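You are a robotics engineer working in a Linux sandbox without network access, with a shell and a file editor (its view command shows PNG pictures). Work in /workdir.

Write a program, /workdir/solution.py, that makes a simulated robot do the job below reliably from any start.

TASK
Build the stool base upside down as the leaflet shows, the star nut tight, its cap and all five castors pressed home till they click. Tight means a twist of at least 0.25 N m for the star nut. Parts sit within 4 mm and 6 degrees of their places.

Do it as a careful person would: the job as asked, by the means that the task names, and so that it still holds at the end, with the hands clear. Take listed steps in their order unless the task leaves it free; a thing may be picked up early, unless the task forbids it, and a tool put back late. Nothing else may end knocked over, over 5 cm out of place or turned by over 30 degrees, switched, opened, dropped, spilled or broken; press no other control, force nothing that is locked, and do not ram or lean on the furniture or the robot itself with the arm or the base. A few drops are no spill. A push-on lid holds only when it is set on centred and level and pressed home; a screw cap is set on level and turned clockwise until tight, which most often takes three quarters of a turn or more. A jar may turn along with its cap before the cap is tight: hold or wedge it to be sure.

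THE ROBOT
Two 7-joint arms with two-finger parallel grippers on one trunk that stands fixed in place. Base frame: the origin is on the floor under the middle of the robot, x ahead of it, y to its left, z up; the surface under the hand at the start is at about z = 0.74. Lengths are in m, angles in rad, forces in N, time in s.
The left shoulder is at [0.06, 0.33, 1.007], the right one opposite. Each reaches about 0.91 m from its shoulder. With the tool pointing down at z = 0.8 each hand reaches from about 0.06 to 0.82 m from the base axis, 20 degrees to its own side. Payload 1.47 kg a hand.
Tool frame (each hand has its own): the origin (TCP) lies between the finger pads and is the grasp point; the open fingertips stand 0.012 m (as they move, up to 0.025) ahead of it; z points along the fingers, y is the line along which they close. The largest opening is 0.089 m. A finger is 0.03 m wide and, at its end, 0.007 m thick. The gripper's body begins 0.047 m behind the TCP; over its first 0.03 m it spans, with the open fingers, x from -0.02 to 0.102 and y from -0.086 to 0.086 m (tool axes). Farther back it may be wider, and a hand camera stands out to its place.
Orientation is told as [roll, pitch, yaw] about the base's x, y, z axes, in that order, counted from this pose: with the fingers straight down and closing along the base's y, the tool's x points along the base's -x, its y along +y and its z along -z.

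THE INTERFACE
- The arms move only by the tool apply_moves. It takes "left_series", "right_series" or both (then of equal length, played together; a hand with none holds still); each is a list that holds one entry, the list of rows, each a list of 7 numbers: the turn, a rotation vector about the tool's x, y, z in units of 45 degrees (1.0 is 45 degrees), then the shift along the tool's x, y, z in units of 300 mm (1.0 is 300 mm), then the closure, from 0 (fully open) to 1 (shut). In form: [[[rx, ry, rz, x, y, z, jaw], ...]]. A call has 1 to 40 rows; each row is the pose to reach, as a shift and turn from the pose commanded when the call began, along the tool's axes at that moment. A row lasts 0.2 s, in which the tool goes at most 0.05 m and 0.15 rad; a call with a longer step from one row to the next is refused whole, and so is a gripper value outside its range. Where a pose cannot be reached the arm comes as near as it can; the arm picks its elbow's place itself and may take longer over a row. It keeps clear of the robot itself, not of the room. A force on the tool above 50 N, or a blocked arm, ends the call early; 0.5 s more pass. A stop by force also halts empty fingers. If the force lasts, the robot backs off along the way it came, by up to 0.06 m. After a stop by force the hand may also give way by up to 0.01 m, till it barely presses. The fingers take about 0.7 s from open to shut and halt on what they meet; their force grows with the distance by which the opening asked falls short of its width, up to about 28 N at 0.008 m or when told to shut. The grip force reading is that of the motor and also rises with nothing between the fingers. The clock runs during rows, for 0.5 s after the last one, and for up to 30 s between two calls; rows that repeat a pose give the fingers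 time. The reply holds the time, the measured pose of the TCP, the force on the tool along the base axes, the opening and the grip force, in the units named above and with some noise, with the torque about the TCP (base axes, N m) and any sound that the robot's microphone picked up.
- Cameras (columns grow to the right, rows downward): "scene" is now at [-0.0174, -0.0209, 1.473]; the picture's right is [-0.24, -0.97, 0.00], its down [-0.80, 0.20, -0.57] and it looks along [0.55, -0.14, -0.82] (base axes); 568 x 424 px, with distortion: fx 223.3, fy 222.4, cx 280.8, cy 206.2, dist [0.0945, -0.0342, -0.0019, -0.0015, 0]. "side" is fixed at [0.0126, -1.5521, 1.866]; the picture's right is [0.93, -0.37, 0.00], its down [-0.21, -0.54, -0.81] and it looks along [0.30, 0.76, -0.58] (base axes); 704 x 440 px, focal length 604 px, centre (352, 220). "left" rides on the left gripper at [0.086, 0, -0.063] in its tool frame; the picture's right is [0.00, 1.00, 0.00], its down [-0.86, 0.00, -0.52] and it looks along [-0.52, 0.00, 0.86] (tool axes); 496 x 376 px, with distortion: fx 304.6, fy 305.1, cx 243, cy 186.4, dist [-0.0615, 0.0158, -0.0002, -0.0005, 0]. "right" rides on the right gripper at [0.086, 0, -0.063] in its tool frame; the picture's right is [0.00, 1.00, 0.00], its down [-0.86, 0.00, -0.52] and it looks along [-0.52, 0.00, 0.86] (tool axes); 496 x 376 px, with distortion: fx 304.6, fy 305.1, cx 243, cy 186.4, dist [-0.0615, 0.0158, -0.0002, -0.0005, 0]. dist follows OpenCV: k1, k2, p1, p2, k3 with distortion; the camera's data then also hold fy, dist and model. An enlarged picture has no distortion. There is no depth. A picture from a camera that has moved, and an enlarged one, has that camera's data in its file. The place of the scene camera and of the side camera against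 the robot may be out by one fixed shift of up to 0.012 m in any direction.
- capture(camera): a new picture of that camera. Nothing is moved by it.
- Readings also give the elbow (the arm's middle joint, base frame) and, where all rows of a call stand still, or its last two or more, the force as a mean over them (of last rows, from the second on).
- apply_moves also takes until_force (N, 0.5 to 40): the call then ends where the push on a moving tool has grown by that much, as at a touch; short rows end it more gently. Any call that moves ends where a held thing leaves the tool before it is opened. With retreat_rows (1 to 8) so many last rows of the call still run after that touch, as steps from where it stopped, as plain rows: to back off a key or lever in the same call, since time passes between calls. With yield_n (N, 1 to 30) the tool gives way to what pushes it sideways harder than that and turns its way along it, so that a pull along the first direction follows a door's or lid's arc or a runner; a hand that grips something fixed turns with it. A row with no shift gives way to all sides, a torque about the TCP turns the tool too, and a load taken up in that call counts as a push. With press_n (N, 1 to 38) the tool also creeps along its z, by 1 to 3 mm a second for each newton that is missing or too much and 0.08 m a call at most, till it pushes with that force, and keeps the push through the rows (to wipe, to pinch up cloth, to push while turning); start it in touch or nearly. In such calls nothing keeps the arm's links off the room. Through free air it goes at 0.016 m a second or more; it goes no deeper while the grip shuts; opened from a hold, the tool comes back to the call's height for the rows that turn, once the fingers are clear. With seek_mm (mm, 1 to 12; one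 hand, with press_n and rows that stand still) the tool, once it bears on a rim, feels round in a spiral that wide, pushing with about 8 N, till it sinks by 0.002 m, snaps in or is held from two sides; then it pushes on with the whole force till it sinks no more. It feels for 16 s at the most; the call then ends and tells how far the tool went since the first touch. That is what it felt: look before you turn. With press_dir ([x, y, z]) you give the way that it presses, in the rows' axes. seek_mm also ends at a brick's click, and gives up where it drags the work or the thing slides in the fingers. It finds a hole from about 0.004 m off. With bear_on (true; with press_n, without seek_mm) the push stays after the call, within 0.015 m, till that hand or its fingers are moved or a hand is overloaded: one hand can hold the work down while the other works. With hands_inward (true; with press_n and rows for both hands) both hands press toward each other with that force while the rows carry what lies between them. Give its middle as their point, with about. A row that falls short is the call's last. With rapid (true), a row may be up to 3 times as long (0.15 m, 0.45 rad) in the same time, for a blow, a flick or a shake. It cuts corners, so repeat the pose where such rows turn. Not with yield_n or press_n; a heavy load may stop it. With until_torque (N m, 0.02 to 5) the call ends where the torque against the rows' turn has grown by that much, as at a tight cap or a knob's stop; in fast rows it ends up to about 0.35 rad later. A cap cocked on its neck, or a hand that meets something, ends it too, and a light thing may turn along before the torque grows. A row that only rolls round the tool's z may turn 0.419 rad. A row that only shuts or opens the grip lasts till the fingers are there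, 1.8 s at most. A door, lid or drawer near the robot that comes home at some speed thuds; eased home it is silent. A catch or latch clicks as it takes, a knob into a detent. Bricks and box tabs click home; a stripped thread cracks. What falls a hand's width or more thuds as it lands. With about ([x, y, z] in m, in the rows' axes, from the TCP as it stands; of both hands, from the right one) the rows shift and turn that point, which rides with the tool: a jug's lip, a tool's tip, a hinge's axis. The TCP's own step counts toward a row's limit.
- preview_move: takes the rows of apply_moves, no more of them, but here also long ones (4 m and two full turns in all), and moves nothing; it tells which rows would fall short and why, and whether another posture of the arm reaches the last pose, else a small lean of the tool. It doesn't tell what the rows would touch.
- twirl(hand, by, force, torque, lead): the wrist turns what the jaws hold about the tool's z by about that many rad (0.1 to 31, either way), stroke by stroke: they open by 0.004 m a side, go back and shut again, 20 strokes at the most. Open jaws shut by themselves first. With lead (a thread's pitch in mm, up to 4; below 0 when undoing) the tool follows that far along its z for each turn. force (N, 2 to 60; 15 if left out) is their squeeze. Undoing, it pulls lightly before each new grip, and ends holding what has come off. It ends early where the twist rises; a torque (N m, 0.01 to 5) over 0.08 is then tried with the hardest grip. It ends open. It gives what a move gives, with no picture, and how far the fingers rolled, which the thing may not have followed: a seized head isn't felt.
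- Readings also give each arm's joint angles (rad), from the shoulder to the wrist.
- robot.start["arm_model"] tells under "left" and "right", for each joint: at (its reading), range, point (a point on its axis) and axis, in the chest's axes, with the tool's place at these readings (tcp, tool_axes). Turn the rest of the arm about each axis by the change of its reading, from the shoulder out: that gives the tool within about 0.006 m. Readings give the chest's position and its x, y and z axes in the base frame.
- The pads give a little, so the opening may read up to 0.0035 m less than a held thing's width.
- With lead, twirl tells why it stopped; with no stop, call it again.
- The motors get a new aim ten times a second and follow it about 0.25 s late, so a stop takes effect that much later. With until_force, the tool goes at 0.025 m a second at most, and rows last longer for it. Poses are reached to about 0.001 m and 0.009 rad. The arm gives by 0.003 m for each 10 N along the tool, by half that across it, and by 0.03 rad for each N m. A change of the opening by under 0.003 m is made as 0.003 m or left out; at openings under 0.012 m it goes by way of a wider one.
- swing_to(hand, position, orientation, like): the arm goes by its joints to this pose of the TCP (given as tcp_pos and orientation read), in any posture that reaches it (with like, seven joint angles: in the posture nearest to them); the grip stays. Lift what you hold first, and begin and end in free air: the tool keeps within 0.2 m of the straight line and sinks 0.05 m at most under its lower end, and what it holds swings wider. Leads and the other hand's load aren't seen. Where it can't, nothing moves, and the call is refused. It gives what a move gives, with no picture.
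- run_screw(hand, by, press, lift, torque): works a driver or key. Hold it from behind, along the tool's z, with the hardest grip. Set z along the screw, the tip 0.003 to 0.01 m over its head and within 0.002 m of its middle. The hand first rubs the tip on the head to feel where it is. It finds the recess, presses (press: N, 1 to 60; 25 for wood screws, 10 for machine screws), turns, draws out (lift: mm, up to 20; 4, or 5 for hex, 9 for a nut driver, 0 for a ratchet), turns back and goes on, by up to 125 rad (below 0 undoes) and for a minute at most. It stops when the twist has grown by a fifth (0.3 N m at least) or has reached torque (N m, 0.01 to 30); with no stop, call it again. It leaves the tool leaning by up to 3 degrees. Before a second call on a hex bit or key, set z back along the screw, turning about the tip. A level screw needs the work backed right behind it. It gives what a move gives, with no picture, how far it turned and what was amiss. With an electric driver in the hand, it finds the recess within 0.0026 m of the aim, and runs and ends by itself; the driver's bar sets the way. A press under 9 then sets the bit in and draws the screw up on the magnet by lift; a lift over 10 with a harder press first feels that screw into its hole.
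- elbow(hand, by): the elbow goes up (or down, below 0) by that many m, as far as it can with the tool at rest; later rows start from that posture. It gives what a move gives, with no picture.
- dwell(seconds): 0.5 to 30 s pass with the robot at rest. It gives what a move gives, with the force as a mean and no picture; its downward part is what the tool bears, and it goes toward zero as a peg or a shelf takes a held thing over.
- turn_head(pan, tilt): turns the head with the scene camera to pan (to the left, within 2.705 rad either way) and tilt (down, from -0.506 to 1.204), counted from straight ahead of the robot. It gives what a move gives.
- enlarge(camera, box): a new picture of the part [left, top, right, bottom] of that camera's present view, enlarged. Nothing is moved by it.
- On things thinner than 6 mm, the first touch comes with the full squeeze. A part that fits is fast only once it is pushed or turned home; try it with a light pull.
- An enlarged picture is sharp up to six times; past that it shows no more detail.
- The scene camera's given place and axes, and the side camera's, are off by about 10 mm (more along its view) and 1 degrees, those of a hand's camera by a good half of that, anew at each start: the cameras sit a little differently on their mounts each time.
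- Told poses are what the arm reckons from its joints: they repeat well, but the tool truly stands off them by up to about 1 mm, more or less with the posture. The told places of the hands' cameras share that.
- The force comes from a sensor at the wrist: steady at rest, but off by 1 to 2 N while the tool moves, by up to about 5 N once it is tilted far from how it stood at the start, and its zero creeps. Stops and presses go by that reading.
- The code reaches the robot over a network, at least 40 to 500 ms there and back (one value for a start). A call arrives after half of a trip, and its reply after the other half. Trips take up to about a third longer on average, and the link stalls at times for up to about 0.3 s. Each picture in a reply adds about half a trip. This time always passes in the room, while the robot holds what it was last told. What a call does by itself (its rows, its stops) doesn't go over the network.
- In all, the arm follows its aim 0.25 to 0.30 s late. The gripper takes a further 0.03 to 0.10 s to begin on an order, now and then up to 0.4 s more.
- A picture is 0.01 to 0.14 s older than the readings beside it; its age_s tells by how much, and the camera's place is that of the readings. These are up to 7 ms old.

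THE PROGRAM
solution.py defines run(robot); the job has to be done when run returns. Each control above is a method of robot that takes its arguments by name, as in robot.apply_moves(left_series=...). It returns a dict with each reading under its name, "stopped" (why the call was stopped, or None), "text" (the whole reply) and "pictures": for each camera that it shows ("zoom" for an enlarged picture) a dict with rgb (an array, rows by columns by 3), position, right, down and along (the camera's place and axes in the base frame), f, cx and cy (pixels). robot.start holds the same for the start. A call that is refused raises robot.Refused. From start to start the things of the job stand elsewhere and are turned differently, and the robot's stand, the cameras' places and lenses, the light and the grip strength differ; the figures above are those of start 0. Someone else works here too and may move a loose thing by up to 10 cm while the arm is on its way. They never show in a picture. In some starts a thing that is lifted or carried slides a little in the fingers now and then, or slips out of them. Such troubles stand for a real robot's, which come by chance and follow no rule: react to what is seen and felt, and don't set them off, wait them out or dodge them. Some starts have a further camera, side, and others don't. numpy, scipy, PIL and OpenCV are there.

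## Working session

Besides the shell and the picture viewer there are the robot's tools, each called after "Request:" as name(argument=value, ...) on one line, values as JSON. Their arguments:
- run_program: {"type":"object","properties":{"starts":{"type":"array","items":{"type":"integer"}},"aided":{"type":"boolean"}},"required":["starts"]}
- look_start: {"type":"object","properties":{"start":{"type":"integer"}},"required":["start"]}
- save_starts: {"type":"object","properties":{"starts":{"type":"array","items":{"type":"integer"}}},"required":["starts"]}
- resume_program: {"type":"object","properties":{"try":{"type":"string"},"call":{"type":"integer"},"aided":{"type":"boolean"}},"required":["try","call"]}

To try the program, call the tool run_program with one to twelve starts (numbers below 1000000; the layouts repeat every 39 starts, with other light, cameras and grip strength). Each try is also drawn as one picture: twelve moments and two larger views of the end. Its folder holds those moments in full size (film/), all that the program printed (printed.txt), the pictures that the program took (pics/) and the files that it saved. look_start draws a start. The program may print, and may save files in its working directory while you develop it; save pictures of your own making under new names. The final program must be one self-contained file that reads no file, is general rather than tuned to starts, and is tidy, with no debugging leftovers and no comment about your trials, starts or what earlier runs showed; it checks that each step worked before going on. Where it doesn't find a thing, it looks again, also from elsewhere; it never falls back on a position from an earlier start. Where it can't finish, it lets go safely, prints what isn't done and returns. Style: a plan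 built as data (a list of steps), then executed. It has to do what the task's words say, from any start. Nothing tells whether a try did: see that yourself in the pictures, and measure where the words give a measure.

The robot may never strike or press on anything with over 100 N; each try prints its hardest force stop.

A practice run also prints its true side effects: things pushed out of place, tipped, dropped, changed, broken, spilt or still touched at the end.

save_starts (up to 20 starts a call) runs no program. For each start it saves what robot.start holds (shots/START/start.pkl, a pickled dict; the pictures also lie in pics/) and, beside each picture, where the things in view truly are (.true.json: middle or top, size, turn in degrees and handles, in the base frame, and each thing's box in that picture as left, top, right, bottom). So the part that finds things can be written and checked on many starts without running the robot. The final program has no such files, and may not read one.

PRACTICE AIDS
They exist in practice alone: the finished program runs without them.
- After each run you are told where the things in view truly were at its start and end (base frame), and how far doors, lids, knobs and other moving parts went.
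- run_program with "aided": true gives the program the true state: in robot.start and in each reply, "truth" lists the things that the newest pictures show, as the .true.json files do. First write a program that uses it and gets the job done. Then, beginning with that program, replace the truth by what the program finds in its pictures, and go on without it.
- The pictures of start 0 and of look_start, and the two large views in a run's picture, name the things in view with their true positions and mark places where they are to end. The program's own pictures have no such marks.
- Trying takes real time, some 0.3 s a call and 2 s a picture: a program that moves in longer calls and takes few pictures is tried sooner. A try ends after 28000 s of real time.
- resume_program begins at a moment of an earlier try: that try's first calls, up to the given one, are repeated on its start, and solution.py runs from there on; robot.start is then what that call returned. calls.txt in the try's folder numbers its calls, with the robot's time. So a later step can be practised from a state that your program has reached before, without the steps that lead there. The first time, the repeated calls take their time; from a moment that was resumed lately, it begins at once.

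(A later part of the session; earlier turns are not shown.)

Request:
run_program(starts=[41,83,84,49,57,63,64,68,81,89,78,56])

```text
start 41: the program ran to its end; ended at 1412 s after 688 calls; force stops 0; side effects: none; picture: runs/016_start41/film.png
truly, at the start (base frame, m): base hub middle [0.6, 0.016, 0.778], turned 113.0 degrees; base leg middle [0.335, 0.31, 0.759], turned 89.0 degrees; base leg middle [0.416, 0.451, 0.759], turned 107.0 degrees; base leg middle [0.461, 0.307, 0.759], turned 5.0 degrees; base leg middle [0.476, 0.21, 0.759], turned -158.0 degrees; base leg middle [0.782, 0.482, 0.759], turned 178.0 degrees; clamp plate middle [0.693, -0.369, 0.747], turned -43.0 degrees; hub washer middle [0.667, 0.254, 0.759], turned -78.0 degrees; star nut middle [0.674, 0.406, 0.752], turned 55.0 degrees; thread cap middle [0.799, 0.326, 0.746], turned -86.0 degrees; grey castor middle [0.371, -0.03, 0.764], turned -49.0 degrees; grey castor middle [0.478, -0.537, 0.764], turned -48.0 degrees; grey castor middle [0.385, -0.218, 0.764], turned 45.0 degrees; grey castor middle [0.653, -0.196, 0.764], turned -67.0 degrees; grey castor middle [0.498, -0.15, 0.764], turned 14.0 degrees; peg board middle [0.654, 0.318, 0.752], turned -78.0 degrees
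truly, at the end (base frame, m): base hub middle [0.514, -0.01, 0.778], turned -140.0 degrees; base leg middle [0.541, 0.105, 0.759], turned 76.0 degrees; base leg middle [0.421, -0.089, 0.759], turned -140.0 degrees; base leg middle [0.632, -0.002, 0.759], turned 5.0 degrees; base leg middle [0.41, 0.052, 0.759], turned 148.0 degrees; base leg middle [0.556, -0.123, 0.759], turned -68.0 degrees; clamp plate middle [0.512, -0.011, 0.785], turned 120.0 degrees; hub washer middle [0.512, -0.012, 0.792], turned 130.0 degrees; star nut middle [0.512, -0.011, 0.801], turned 125.0 degrees; thread cap middle [0.512, -0.011, 0.815], turned -139.0 degrees; grey castor middle [0.428, -0.028, 0.764], turned -46.0 degrees; grey castor middle [0.478, -0.537, 0.764], turned -48.0 degrees; grey castor middle [0.385, -0.218, 0.764], turned 45.0 degrees; grey castor middle [0.653, -0.196, 0.764], turned -67.0 degrees; grey castor middle [0.498, -0.15, 0.764], turned 14.0 degrees; castor block middle [0.446, -0.375, 0.754], turned -90.0 degrees
set the hub where the base has room: the hub slipped out of the fingers
set the hub where the base has room: the left arm did not swing through (stopped (left hand): the held thing left the tool; the commanded pose is now the measured one)
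drop the five legs into the hub: the base is not where it was seen
set the star nut on the stud: the nut slipped out of the fingers
press the five castors home: no free way for the right hand
press the five castors home: no free way for the right hand
press the five castors home: no free way for the right hand
press the five castors home: no free way for the right hand
press the five castors home: no free way for the right hand
press the five castors home: no free way for the right hand
withdrawing: no free way for the right hand
withdrawing: no free way for the right hand
not done: press the five castors home

start 83: the program ran to its end; ended at 1567 s after 720 calls; force stops 0; side effects: none; picture: runs/016_start83/film.png
truly, at the start (base frame, m): base hub middle [0.604, 0.048, 0.778], turned -166.0 degrees; base leg middle [0.371, 0.406, 0.759], turned 87.0 degrees; base leg middle [0.441, 0.38, 0.759], turned -86.0 degrees; base leg middle [0.598, 0.162, 0.759], turned -4.0 degrees; base leg middle [0.516, 0.401, 0.759], turned 99.0 degrees; base leg middle [0.604, 0.304, 0.759], turned 77.0 degrees; clamp plate middle [0.618, -0.373, 0.747], turned 176.0 degrees; hub washer middle [0.684, 0.29, 0.759], turned -90.0 degrees; star nut middle [0.793, 0.44, 0.747], turned 29.0 degrees; thread cap middle [0.68, 0.48, 0.746], turned -137.0 degrees; grey castor middle [0.595, -0.094, 0.764], turned -28.0 degrees; grey castor middle [0.483, -0.49, 0.764], turned 172.0 degrees; grey castor middle [0.431, -0.036, 0.764], turned -114.0 degrees; grey castor middle [0.544, -0.202, 0.764], turned 5.0 degrees; grey castor middle [0.346, -0.387, 0.78], turned 15.0 degrees; castor block middle [0.438, -0.329, 0.754], turned -90.0 degrees
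truly, at the end (base frame, m): base hub middle [0.483, 0.052, 0.778], turned -144.0 degrees; base leg middle [0.601, 0.05, 0.759], turned 0.0 degrees; base leg middle [0.518, 0.164, 0.759], turned 72.0 degrees; base leg middle [0.384, -0.021, 0.759], turned -144.0 degrees; base leg middle [0.518, -0.064, 0.759], turned -72.0 degrees; base leg middle [0.384, 0.12, 0.759], turned 144.0 degrees; clamp plate middle [0.481, 0.051, 0.785], turned 157.0 degrees; hub washer middle [0.481, 0.05, 0.792], turned -88.0 degrees; star nut middle [0.481, 0.05, 0.801], turned 28.0 degrees; thread cap middle [0.486, 0.478, 0.749], turned -62.0 degrees; grey castor middle [0.595, -0.094, 0.764], turned -28.0 degrees; grey castor middle [0.483, -0.49, 0.764], turned 172.0 degrees; grey castor middle [0.422, -0.166, 0.764], turned -89.0 degrees; grey castor middle [0.544, -0.202, 0.764], turned 5.0 degrees; grey castor middle [0.346, -0.387, 0.78], turned 15.0 degrees; castor block middle [0.438, -0.329, 0.754], turned -90.0 degrees
drop the five legs into the hub: the leg is no longer where it was
press the cap home: no free way for the left hand
press the cap home: no free way for the left hand
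press the cap home: no free way for the left hand
press the cap home: no free way for the left hand
press the cap home: no free way for the left hand
press the cap home: no free way for the left hand
withdrawing: no free way for the left hand
withdrawing: no free way for the left hand
not done: press the cap home; press the five castors home

start 84: the program ran to its end; ended at 3863 s after 1681 calls; force stops 0; side effects: none; picture: runs/016_start84/film.png
truly, at the start (base frame, m): base hub middle [0.484, 0.031, 0.778], turned -90.0 degrees; base leg middle [0.71, 0.176, 0.759], turned 4.0 degrees; base leg middle [0.391, 0.275, 0.759], turned 83.0 degrees; base leg middle [0.54, 0.203, 0.759], turned 59.0 degrees; base leg middle [0.876, 0.291, 0.759], turned 97.0 degrees; base leg middle [0.569, 0.394, 0.759], turned 103.0 degrees; clamp plate middle [0.647, -0.059, 0.747], turned -52.0 degrees; hub washer middle [0.759, 0.322, 0.759], turned -89.0 degrees; star nut middle [0.443, 0.421, 0.747], turned -82.0 degrees; thread cap middle [0.651, 0.368, 0.746], turned -93.0 degrees; grey castor middle [0.425, -0.467, 0.764], turned -78.0 degrees; grey castor middle [0.501, -0.475, 0.764], turned 123.0 degrees; grey castor middle [0.646, -0.283, 0.764], turned 179.0 degrees; grey castor middle [0.708, -0.447, 0.764], turned 179.0 degrees; grey castor middle [0.551, -0.248, 0.779], turned -91.0 degrees; castor block middle [0.496, -0.325, 0.754], turned -90.0 degrees
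truly, at the end (base frame, m): base hub middle [0.533, -0.002, 0.778], turned 145.0 degrees; base leg middle [0.434, 0.07, 0.759], turned 144.0 degrees; base leg middle [0.567, 0.114, 0.759], turned 72.0 degrees; base leg middle [0.569, -0.114, 0.759], turned -71.0 degrees; base leg middle [0.651, 0.001, 0.759], turned 0.0 degrees; base leg middle [0.435, -0.072, 0.759], turned -143.0 degrees; clamp plate middle [0.53, -0.001, 0.785], turned -71.0 degrees; hub washer middle [0.53, 0.0, 0.792], turned -73.0 degrees; star nut middle [0.531, 0.0, 0.801], turned -115.0 degrees; thread cap middle [0.588, 0.367, 0.746], turned -123.0 degrees; grey castor middle [0.425, -0.467, 0.764], turned -78.0 degrees; grey castor middle [0.501, -0.475, 0.764], turned 123.0 degrees; grey castor middle [0.646, -0.283, 0.764], turned 179.0 degrees; grey castor middle [0.708, -0.447, 0.764], turned 179.0 degrees; grey castor middle [0.551, -0.248, 0.779], turned -91.0 degrees; castor block middle [0.496, -0.325, 0.754], turned -90.0 degrees
drop the five legs into the hub: the leg is not in the fingers as it was taken
press the cap home: no cap could be brought into a fit grip
press the cap home: no cap could be brought into a fit grip
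press the cap home: no cap could be brought into a fit grip
press the cap home: no cap could be brought into a fit grip
press the cap home: no cap could be brought into a fit grip
press the cap home: no cap could be brought into a fit grip
not done: press the cap home; press the five castors home

start 49: the program ran to its end; ended at 1673 s after 776 calls; force stops 0; side effects: none; picture: runs/016_start49/film.png
truly, at the start (base frame, m): base hub middle [0.603, -0.058, 0.778], turned 65.0 degrees; base leg middle [0.366, 0.338, 0.759], turned 122.0 degrees; base leg middle [0.419, 0.151, 0.759], turned 165.0 degrees; base leg middle [0.386, -0.029, 0.759], turned 4.0 degrees; base leg middle [0.48, 0.321, 0.759], turned 87.0 degrees; base leg middle [0.547, 0.231, 0.759], turned 86.0 degrees; clamp plate middle [0.703, -0.35, 0.747], turned 116.0 degrees; hub washer middle [0.643, 0.277, 0.759], turned -107.0 degrees; star nut middle [0.56, 0.077, 0.747], turned -64.0 degrees; thread cap middle [0.64, 0.39, 0.75], turned -31.0 degrees; grey castor middle [0.599, -0.196, 0.764], turned 94.0 degrees; grey castor middle [0.564, -0.415, 0.764], turned 27.0 degrees; grey castor middle [0.492, -0.202, 0.764], turned 68.0 degrees; grey castor middle [0.281, -0.525, 0.764], turned 60.0 degrees; grey castor middle [0.321, -0.174, 0.764], turned -133.0 degrees; castor block middle [0.396, -0.375, 0.754], turned -90.0 degrees
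truly, at the end (base frame, m): base hub middle [0.455, 0.021, 0.778], turned 133.0 degrees; base leg middle [0.571, 0.001, 0.759], turned -10.0 degrees; base leg middle [0.468, -0.096, 0.759], turned -83.0 degrees; base leg middle [0.345, -0.028, 0.759], turned -155.0 degrees; base leg middle [0.371, 0.11, 0.759], turned 133.0 degrees; base leg middle [0.512, 0.127, 0.759], turned 60.0 degrees; clamp plate middle [0.453, 0.023, 0.785], turned 96.0 degrees; hub washer middle [0.453, 0.023, 0.792], turned -124.0 degrees; star nut middle [0.453, 0.023, 0.801], turned -142.0 degrees; thread cap middle [0.453, 0.023, 0.815], turned 71.0 degrees; grey castor middle [0.552, 0.208, 0.789], turned 80.0 degrees; grey castor middle [0.285, -0.073, 0.789], turned -59.0 degrees; grey castor middle [0.486, -0.184, 0.789], turned -59.0 degrees; grey castor middle [0.323, 0.15, 0.789], turned -79.0 degrees; grey castor middle [0.657, -0.002, 0.789], turned 39.0 degrees; castor block middle [0.396, -0.375, 0.754], turned -90.0 degrees
press the five castors home: no free way for the right hand
press the five castors home: no free way for the right hand
all steps are done

start 57: the program ran to its end; ended at 2599 s after 1126 calls; force stops 0; side effects: none; picture: runs/016_start57/film.png
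truly, at the start (base frame, m): base hub middle [0.523, -0.161, 0.778], turned 174.0 degrees; base leg middle [0.361, 0.196, 0.759], turned 99.0 degrees; base leg middle [0.591, 0.049, 0.759], turned 108.0 degrees; base leg middle [0.508, 0.286, 0.759], turned -85.0 degrees; base leg middle [0.39, -0.048, 0.759], turned -68.0 degrees; base leg middle [0.698, -0.07, 0.759], turned 69.0 degrees; clamp plate middle [0.645, -0.479, 0.747], turned -126.0 degrees; hub washer middle [0.593, 0.229, 0.759], turned -96.0 degrees; star nut middle [0.777, 0.259, 0.747], turned 165.0 degrees; thread cap middle [0.612, 0.301, 0.754], turned 128.0 degrees; grey castor middle [0.681, -0.29, 0.764], turned 31.0 degrees; grey castor middle [0.562, -0.279, 0.764], turned -107.0 degrees; grey castor middle [0.496, -0.31, 0.764], turned -78.0 degrees; grey castor middle [0.37, -0.223, 0.764], turned -25.0 degrees; grey castor middle [0.463, -0.565, 0.764], turned 40.0 degrees; peg board middle [0.599, 0.294, 0.752], turned -96.0 degrees
truly, at the end (base frame, m): base hub middle [0.483, -0.019, 0.778], turned -2.0 degrees; base leg middle [0.391, 0.054, 0.759], turned 142.0 degrees; base leg middle [0.52, -0.134, 0.759], turned -73.0 degrees; base leg middle [0.606, -0.023, 0.759], turned -2.0 degrees; base leg middle [0.528, 0.094, 0.759], turned 69.0 degrees; base leg middle [0.387, -0.087, 0.759], turned -145.0 degrees; clamp plate middle [0.485, -0.019, 0.785], turned -48.0 degrees; hub washer middle [0.485, -0.019, 0.792], turned -176.0 degrees; star nut middle [0.486, -0.019, 0.801], turned -107.0 degrees; thread cap middle [0.486, -0.019, 0.815], turned -18.0 degrees; grey castor middle [0.323, -0.145, 0.789], turned -100.0 degrees; grey castor middle [0.562, 0.177, 0.789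], turned 59.0 degrees; grey castor middle [0.495, -0.312, 0.764], turned -81.0 degrees; grey castor middle [0.347, 0.1, 0.789], turned -1.0 degrees; grey castor middle [0.555, -0.215, 0.789], turned -39.0 degrees; castor block middle [0.446, -0.425, 0.754], turned -90.0 degrees
drop the five legs into the hub: the leg is no longer where it was
drop the five legs into the hub: the leg is not where it was seen
drop the five legs into the hub: the leg is no longer where it was
press the five castors home: a leg is not where it was fitted
press the five castors home: the fingers met something on their way down to the castor
press the five castors home: the castor is not in the fingers as it was taken
press the five castors home: a leg is not where it was fitted
press the five castors home: the fingers met something on their way down to the castor
press the five castors home: the fingers met something on their way down to the castor
press the five castors home: the fingers met something on their way down to the castor
press the five castors home: the fingers met something on their way down to the castor
press the five castors home: the fingers met something on their way down to the castor
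press the five castors home: the fingers met something on their way down to the castor
not done: press the five castors home

start 63: the program ran to its end; ended at 1196 s after 661 calls; force stops 0; side effects: none; picture: runs/016_start63/film.png
truly, at the start (base frame, m): base hub middle [0.523, 0.045, 0.778], turned -41.0 degrees; base leg middle [0.386, 0.382, 0.759], turned 94.0 degrees; base leg middle [0.482, 0.265, 0.759], turned 88.0 degrees; base leg middle [0.546, 0.391, 0.759], turned 85.0 degrees; base leg middle [0.639, 0.373, 0.759], turned -88.0 degrees; base leg middle [0.703, 0.09, 0.759], turned -38.0 degrees; clamp plate middle [0.51, -0.141, 0.747], turned 174.0 degrees; hub washer middle [0.794, 0.321, 0.759], turned -76.0 degrees; star nut middle [0.549, 0.182, 0.747], turned 16.0 degrees; thread cap middle [0.693, 0.452, 0.746], turned 7.0 degrees; grey castor middle [0.4, -0.043, 0.764], turned -174.0 degrees; grey castor middle [0.665, -0.383, 0.779], turned 152.0 degrees; grey castor middle [0.632, -0.146, 0.764], turned 80.0 degrees; grey castor middle [0.706, -0.06, 0.764], turned -176.0 degrees; grey castor middle [0.794, -0.329, 0.764], turned -117.0 degrees; castor block middle [0.566, -0.365, 0.754], turned -91.0 degrees
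truly, at the end (base frame, m): base hub middle [0.54, 0.063, 0.778], turned -72.0 degrees; base leg middle [0.578, -0.053, 0.759], turned -72.0 degrees; base leg middle [0.444, 0.131, 0.759], turned 144.0 degrees; base leg middle [0.578, 0.175, 0.759], turned 72.0 degrees; base leg middle [0.444, -0.01, 0.759], turned -144.0 degrees; base leg middle [0.661, 0.061, 0.759], turned 0.0 degrees; clamp plate middle [0.541, 0.061, 0.785], turned 115.0 degrees; hub washer middle [0.541, 0.061, 0.792], turned -35.0 degrees; star nut middle [0.541, 0.061, 0.801], turned -144.0 degrees; thread cap middle [0.525, 0.392, 0.749], turned -90.0 degrees; grey castor middle [0.425, -0.527, 0.764], turned -119.0 degrees; grey castor middle [0.665, -0.383, 0.779], turned 152.0 degrees; grey castor middle [0.632, -0.146, 0.764], turned 80.0 degrees; grey castor middle [0.706, -0.06, 0.764], turned -176.0 degrees; grey castor middle [0.794, -0.329, 0.764], turned -117.0 degrees
find the parts: the hub was not seen well enough to calibrate on
press the cap home: no free way for the left hand
press the cap home: no free way for the left hand
press the cap home: no free way for the left hand
press the cap home: no free way for the left hand
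press the cap home: no free way for the left hand
press the cap home: no free way for the left hand
withdrawing: no free way for the left hand
withdrawing: no free way for the left hand
not done: press the cap home; press the five castors home

start 64: the program ran to its end; ended at 1345 s after 622 calls; force stops 0; side effects: none; picture: runs/016_start64/film.png
truly, at the start (base frame, m): base hub middle [0.641, -0.088, 0.778], turned -135.0 degrees; base leg middle [0.464, 0.132, 0.759], turned 82.0 degrees; base leg middle [0.42, 0.434, 0.759], turned 38.0 degrees; base leg middle [0.823, 0.311, 0.759], turned 75.0 degrees; base leg middle [0.636, 0.134, 0.759], turned 169.0 degrees; base leg middle [0.576, 0.378, 0.759], turned 63.0 degrees; clamp plate middle [0.381, -0.14, 0.747], turned 162.0 degrees; hub washer middle [0.704, 0.278, 0.759], turned -99.0 degrees; star nut middle [0.726, 0.42, 0.755], turned 43.0 degrees; thread cap middle [0.528, 0.04, 0.746], turned -113.0 degrees; grey castor middle [0.528, -0.23, 0.764], turned 55.0 degrees; grey castor middle [0.625, -0.372, 0.764], turned -11.0 degrees; grey castor middle [0.375, -0.558, 0.764], turned -143.0 degrees; grey castor middle [0.531, -0.52, 0.764], turned 84.0 degrees; grey castor middle [0.5, -0.049, 0.764], turned 172.0 degrees; castor block middle [0.446, -0.375, 0.754], turned -90.0 degrees
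truly, at the end (base frame, m): base hub middle [0.511, -0.037, 0.778], turned -32.0 degrees; base leg middle [0.47, 0.074, 0.759], turned 111.0 degrees; base leg middle [0.394, -0.046, 0.759], turned -176.0 degrees; base leg middle [0.615, -0.102, 0.759], turned -32.0 degrees; base leg middle [0.606, 0.038, 0.759], turned 40.0 degrees; base leg middle [0.484, -0.154, 0.759], turned -104.0 degrees; clamp plate middle [0.514, -0.038, 0.785], turned 101.0 degrees; hub washer middle [0.514, -0.038, 0.792], turned -160.0 degrees; star nut middle [0.514, -0.038, 0.801], turned -20.0 degrees; thread cap middle [0.514, -0.038, 0.815], turned 146.0 degrees; grey castor middle [0.331, -0.062, 0.789], turned -41.0 degrees; grey castor middle [0.456, 0.154, 0.789], turned 39.0 degrees; grey castor middle [0.672, 0.099, 0.789], turned 59.0 degrees; grey castor middle [0.666, -0.152, 0.789], turned -140.0 degrees; grey castor middle [0.467, -0.243, 0.789], turned -82.0 degrees; castor block middle [0.446, -0.375, 0.754], turned -90.0 degrees
all steps are done

start 68: the program ran to its end; ended at 2207 s after 1253 calls; force stops 0; side effects: none; picture: runs/016_start68/film.png
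truly, at the start (base frame, m): base hub middle [0.428, 0.065, 0.778], turned 84.0 degrees; base leg middle [0.352, 0.374, 0.759], turned -86.0 degrees; base leg middle [0.447, 0.367, 0.759], turned 109.0 degrees; base leg middle [0.648, 0.111, 0.759], turned -180.0 degrees; base leg middle [0.682, 0.507, 0.759], turned -3.0 degrees; base leg middle [0.547, 0.339, 0.759], turned -77.0 degrees; clamp plate middle [0.745, -0.281, 0.747], turned 92.0 degrees; hub washer middle [0.736, 0.291, 0.759], turned -120.0 degrees; star nut middle [0.752, 0.392, 0.751], turned -104.0 degrees; thread cap middle [0.65, 0.204, 0.746], turned 45.0 degrees; grey castor middle [0.36, -0.066, 0.764], turned 2.0 degrees; grey castor middle [0.613, -0.185, 0.764], turned 4.0 degrees; grey castor middle [0.563, -0.052, 0.764], turned 21.0 degrees; grey castor middle [0.639, -0.422, 0.764], turned -167.0 degrees; grey castor middle [0.416, -0.161, 0.764], turned -93.0 degrees; castor block middle [0.446, -0.325, 0.754], turned -90.0 degrees
truly, at the end (base frame, m): base hub middle [0.518, 0.008, 0.778], turned 40.0 degrees; base leg middle [0.491, -0.106, 0.759], turned -104.0 degrees; base leg middle [0.612, 0.086, 0.759], turned 40.0 degrees; base leg middle [0.476, 0.121, 0.759], turned 112.0 degrees; base leg middle [0.569, 0.474, 0.759], turned -30.0 degrees; base leg middle [0.4, 0.002, 0.759], turned -176.0 degrees; clamp plate middle [0.745, -0.281, 0.747], turned 92.0 degrees; hub washer middle [0.736, 0.291, 0.759], turned -120.0 degrees; star nut middle [0.752, 0.392, 0.751], turned -104.0 degrees; thread cap middle [0.65, 0.204, 0.746], turned 45.0 degrees; grey castor middle [0.36, -0.066, 0.764], turned 2.0 degrees; grey castor middle [0.613, -0.185, 0.764], turned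 4.0 degrees; grey castor middle [0.503, -0.507, 0.764], turned -119.0 degrees; grey castor middle [0.639, -0.422, 0.764], turned -167.0 degrees; grey castor middle [0.416, -0.161, 0.764], turned -93.0 degrees; castor block middle [0.446, -0.325, 0.754], turned -90.0 degrees
drop the five legs into the hub: no leg could be brought into a fit grip
drop the five legs into the hub: no leg could be brought into a fit grip
drop the five legs into the hub: no leg could be brought into a fit grip
drop the five legs into the hub: no leg could be brought into a fit grip
drop the five legs into the hub: no leg could be brought into a fit grip
drop the five legs into the hub: no leg could be brought into a fit grip
not done: drop the five legs into the hub; lay the clamp plate over the stud; lay the washer on the plate; set the star nut on the stud; screw the star nut tight; press the cap home; press the five castors home

start 81: the program ran to its end; ended at 397 s after 181 calls; force stops 0; side effects: none; picture: runs/016_start81/film.png
truly, at the start (base frame, m): base hub middle [0.527, 0.017, 0.778], turned -75.0 degrees; base leg middle [0.372, 0.35, 0.759], turned -93.0 degrees; base leg middle [0.448, 0.158, 0.759], turned -176.0 degrees; base leg middle [0.426, 0.385, 0.759], turned 88.0 degrees; base leg middle [0.849, 0.425, 0.759], turned 84.0 degrees; base leg middle [0.612, 0.403, 0.759], turned 110.0 degrees; clamp plate middle [0.729, -0.33, 0.747], turned 82.0 degrees; hub washer middle [0.707, 0.236, 0.759], turned -102.0 degrees; star nut middle [0.626, 0.181, 0.747], turned -103.0 degrees; thread cap middle [0.702, 0.479, 0.746], turned 116.0 degrees; grey castor middle [0.602, -0.165, 0.764], turned -84.0 degrees; grey castor middle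 [0.43, -0.46, 0.764], turned 30.0 degrees; grey castor middle [0.66, 0.056, 0.764], turned 157.0 degrees; grey castor middle [0.418, -0.102, 0.764], turned 91.0 degrees; grey castor middle [0.658, -0.468, 0.764], turned -38.0 degrees; castor block middle [0.496, -0.325, 0.754], turned -90.0 degrees
truly, at the end (base frame, m): base hub middle [0.531, 0.073, 0.778], turned -72.0 degrees; base leg middle [0.435, 0.0, 0.759], turned -144.0 degrees; base leg middle [0.435, 0.141, 0.759], turned 144.0 degrees; base leg middle [0.479, 0.382, 0.755], turned -81.0 degrees; base leg middle [0.849, 0.425, 0.759], turned 84.0 degrees; base leg middle [0.568, 0.185, 0.759], turned 72.0 degrees; clamp plate middle [0.729, -0.33, 0.747], turned 82.0 degrees; hub washer middle [0.707, 0.236, 0.759], turned -102.0 degrees; star nut middle [0.626, 0.181, 0.747], turned -103.0 degrees; thread cap middle [0.702, 0.479, 0.746], turned 116.0 degrees; grey castor middle [0.602, -0.165, 0.764], turned -84.0 degrees; grey castor middle [0.43, -0.46, 0.764], turned 30.0 degrees; grey castor middle [0.518, 0.544, 0.764], turned -90.0 degrees; grey castor middle [0.418, -0.102, 0.764], turned 91.0 degrees; grey castor middle [0.658, -0.468, 0.764], turned -38.0 degrees; peg board middle [0.72, 0.3, 0.752], turned -102.0 degrees
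drop the five legs into the hub: no free way for the left hand
drop the five legs into the hub: no free way for the left hand
drop the five legs into the hub: no free way for the left hand
drop the five legs into the hub: no free way for the left hand
drop the five legs into the hub: no free way for the left hand
drop the five legs into the hub: no free way for the left hand
withdrawing: no free way for the left hand
withdrawing: no free way for the left hand
withdrawing: no free way for the left hand
withdrawing: no free way for the left hand
not done: drop the five legs into the hub; lay the clamp plate over the stud; lay the washer on the plate; set the star nut on the stud; screw the star nut tight; press the cap home; press the five castors home

start 89: the program ran to its end; ended at 1800 s after 998 calls; force stops 0; side effects: none; picture: runs/016_start89/film.png
truly, at the start (base frame, m): base hub middle [0.498, -0.02, 0.778], turned -78.0 degrees; base leg middle [0.339, 0.343, 0.759], turned -100.0 degrees; base leg middle [0.421, 0.161, 0.759], turned 167.0 degrees; base leg middle [0.448, 0.386, 0.759], turned 112.0 degrees; base leg middle [0.581, 0.409, 0.759], turned 76.0 degrees; base leg middle [0.63, 0.173, 0.759], turned -35.0 degrees; clamp plate middle [0.701, -0.298, 0.747], turned 73.0 degrees; hub washer middle [0.684, 0.29, 0.759], turned -90.0 degrees; star nut middle [0.783, 0.307, 0.747], turned -76.0 degrees; thread cap middle [0.844, 0.292, 0.746], turned 82.0 degrees; grey castor middle [0.364, -0.067, 0.764], turned 6.0 degrees; grey castor middle [0.514, -0.42, 0.779], turned 83.0 degrees; grey castor middle [0.371, -0.185, 0.764], turned -6.0 degrees; grey castor middle [0.661, -0.438, 0.764], turned -46.0 degrees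; grey castor middle [0.632, -0.086, 0.764], turned -116.0 degrees; castor block middle [0.432, -0.345, 0.754], turned -92.0 degrees
truly, at the end (base frame, m): base hub middle [0.5, -0.019, 0.778], turned -76.0 degrees; base leg middle [0.531, -0.138, 0.759], turned -75.0 degrees; base leg middle [0.41, 0.057, 0.759], turned 139.0 degrees; base leg middle [0.621, -0.029, 0.759], turned -4.0 degrees; base leg middle [0.4, -0.085, 0.759], turned -148.0 degrees; base leg middle [0.547, 0.09, 0.759], turned 68.0 degrees; clamp plate middle [0.502, -0.022, 0.785], turned 121.0 degrees; hub washer middle [0.502, -0.021, 0.792], turned -142.0 degrees; star nut middle [0.501, -0.022, 0.801], turned -103.0 degrees; thread cap middle [0.501, -0.022, 0.815], turned -81.0 degrees; grey castor middle [0.463, -0.479, 0.764], turned -121.0 degrees; grey castor middle [0.335, -0.141, 0.789], turned -92.0 degrees; grey castor middle [0.56, -0.223, 0.789], turned -53.0 degrees; grey castor middle [0.581, 0.174, 0.789], turned 67.0 degrees; grey castor middle [0.596, -0.565, 0.756], turned 173.0 degrees; castor block middle [0.432, -0.345, 0.754], turned -92.0 degrees
press the five castors home: the castor is not seen in its place
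press the five castors home: no free way for the right hand
press the five castors home: no free way for the right hand
press the five castors home: the castor slipped out of the fingers
press the five castors home: no free way for the right hand
press the five castors home: no free way for the right hand
press the five castors home: no free way for the right hand
withdrawing: no free way for the right hand
withdrawing: no free way for the right hand
not done: press the five castors home

start 78: the program ran to its end; ended at 1555 s after 772 calls; force stops 0; side effects: none; picture: runs/016_start78/film.png
truly, at the start (base frame, m): base hub middle [0.399, -0.028, 0.778], turned -22.0 degrees; base leg middle [0.343, 0.181, 0.759], turned 93.0 degrees; base leg middle [0.452, 0.177, 0.759], turned 111.0 degrees; base leg middle [0.566, -0.012, 0.759], turned 66.0 degrees; base leg middle [0.552, 0.197, 0.759], turned 87.0 degrees; base leg middle [0.624, 0.194, 0.759], turned 90.0 degrees; clamp plate middle [0.634, -0.46, 0.747], turned 10.0 degrees; hub washer middle [0.684, 0.14, 0.759], turned -90.0 degrees; star nut middle [0.785, 0.083, 0.747], turned 131.0 degrees; thread cap middle [0.739, 0.307, 0.746], turned -112.0 degrees; grey castor middle [0.525, -0.205, 0.764], turned -169.0 degrees; grey castor middle [0.38, -0.341, 0.764], turned -140.0 degrees; grey castor middle [0.6, -0.332, 0.764], turned 116.0 degrees; grey castor middle [0.37, -0.639, 0.764], turned 86.0 degrees; grey castor middle [0.604, -0.619, 0.764], turned -107.0 degrees; castor block middle [0.446, -0.475, 0.754], turned -90.0 degrees
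truly, at the end (base frame, m): base hub middle [0.542, -0.011, 0.778], turned -129.0 degrees; base leg middle [0.657, 0.017, 0.759], turned 15.0 degrees; base leg middle [0.429, 0.031, 0.759], turned 158.0 degrees; base leg middle [0.605, -0.114, 0.759], turned -57.0 degrees; base leg middle [0.548, 0.107, 0.759], turned 86.0 degrees; base leg middle [0.465, -0.105, 0.759], turned -129.0 degrees; clamp plate middle [0.541, -0.013, 0.785], turned -34.0 degrees; hub washer middle [0.54, -0.013, 0.792], turned 99.0 degrees; star nut middle [0.541, -0.013, 0.801], turned 176.0 degrees; thread cap middle [0.541, -0.013, 0.815], turned 129.0 degrees; grey castor middle [0.424, -0.178, 0.789], turned -66.0 degrees; grey castor middle [0.559, 0.167, 0.789], turned -66.0 degrees; grey castor middle [0.375, 0.063, 0.789], turned 14.0 degrees; grey castor middle [0.734, 0.051, 0.789], turned 74.0 degrees; grey castor middle [0.639, -0.163, 0.789], turned 115.0 degrees; castor block middle [0.446, -0.475, 0.754], turned -90.0 degrees
drop the five legs into the hub: the leg is no longer where it was
press the five castors home: the castor is not in the fingers as it was taken
press the five castors home: the castor is not seen in its place
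press the five castors home: the castor is not seen in its place
press the five castors home: the castor slipped out of the fingers
all steps are done

start 56: the program ran to its end; ended at 2020 s after 991 calls; force stops 0; side effects: none; picture: runs/016_start56/film.png
truly, at the start (base frame, m): base hub middle [0.671, -0.13, 0.778], turned -12.0 degrees; base leg middle [0.34, 0.311, 0.759], turned 96.0 degrees; base leg middle [0.391, 0.079, 0.759], turned -98.0 degrees; base leg middle [0.465, 0.309, 0.759], turned 88.0 degrees; base leg middle [0.563, 0.085, 0.759], turned -77.0 degrees; base leg middle [0.791, 0.25, 0.759], turned -99.0 degrees; clamp plate middle [0.667, -0.373, 0.747], turned -34.0 degrees; hub washer middle [0.652, 0.153, 0.759], turned -97.0 degrees; star nut middle [0.604, 0.365, 0.747], turned 170.0 degrees; thread cap middle [0.685, 0.368, 0.746], turned -26.0 degrees; grey castor middle [0.364, -0.225, 0.764], turned -103.0 degrees; grey castor middle [0.45, -0.199, 0.764], turned -178.0 degrees; grey castor middle [0.487, -0.548, 0.764], turned 24.0 degrees; grey castor middle [0.346, -0.067, 0.764], turned -2.0 degrees; grey castor middle [0.46, -0.079, 0.764], turned -166.0 degrees; castor block middle [0.446, -0.375, 0.754], turned -90.0 degrees
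truly, at the end (base frame, m): base hub middle [0.483, 0.069, 0.778], turned -72.0 degrees; base leg middle [0.604, 0.068, 0.759], turned 0.0 degrees; base leg middle [0.387, 0.137, 0.759], turned 144.0 degrees; base leg middle [0.52, 0.182, 0.759], turned 73.0 degrees; base leg middle [0.387, -0.004, 0.759], turned -144.0 degrees; base leg middle [0.522, -0.047, 0.759], turned -72.0 degrees; clamp plate middle [0.484, 0.067, 0.785], turned -54.0 degrees; hub washer middle [0.484, 0.067, 0.792], turned -139.0 degrees; star nut middle [0.484, 0.067, 0.801], turned -98.0 degrees; thread cap middle [0.484, 0.067, 0.815], turned -66.0 degrees; grey castor middle [0.364, -0.225, 0.764], turned -103.0 degrees; grey castor middle [0.56, -0.123, 0.789], turned -20.0 degrees; grey castor middle [0.487, -0.548, 0.764], turned 24.0 degrees; grey castor middle [0.595, -0.227, 0.764], turned -88.0 degrees; grey castor middle [0.324, -0.064, 0.789], turned -99.0 degrees; castor block middle [0.446, -0.375, 0.754], turned -90.0 degrees
find the parts: the hub was not seen well enough to calibrate on
drop the five legs into the hub: the base is not where it was seen
press the five castors home: no free way for the right hand
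press the five castors home: no free way for the right hand
press the five castors home: no free way for the right hand
press the five castors home: no free way for the right hand
press the five castors home: no free way for the right hand
press the five castors home: no free way for the right hand
not done: press the five castors home
```

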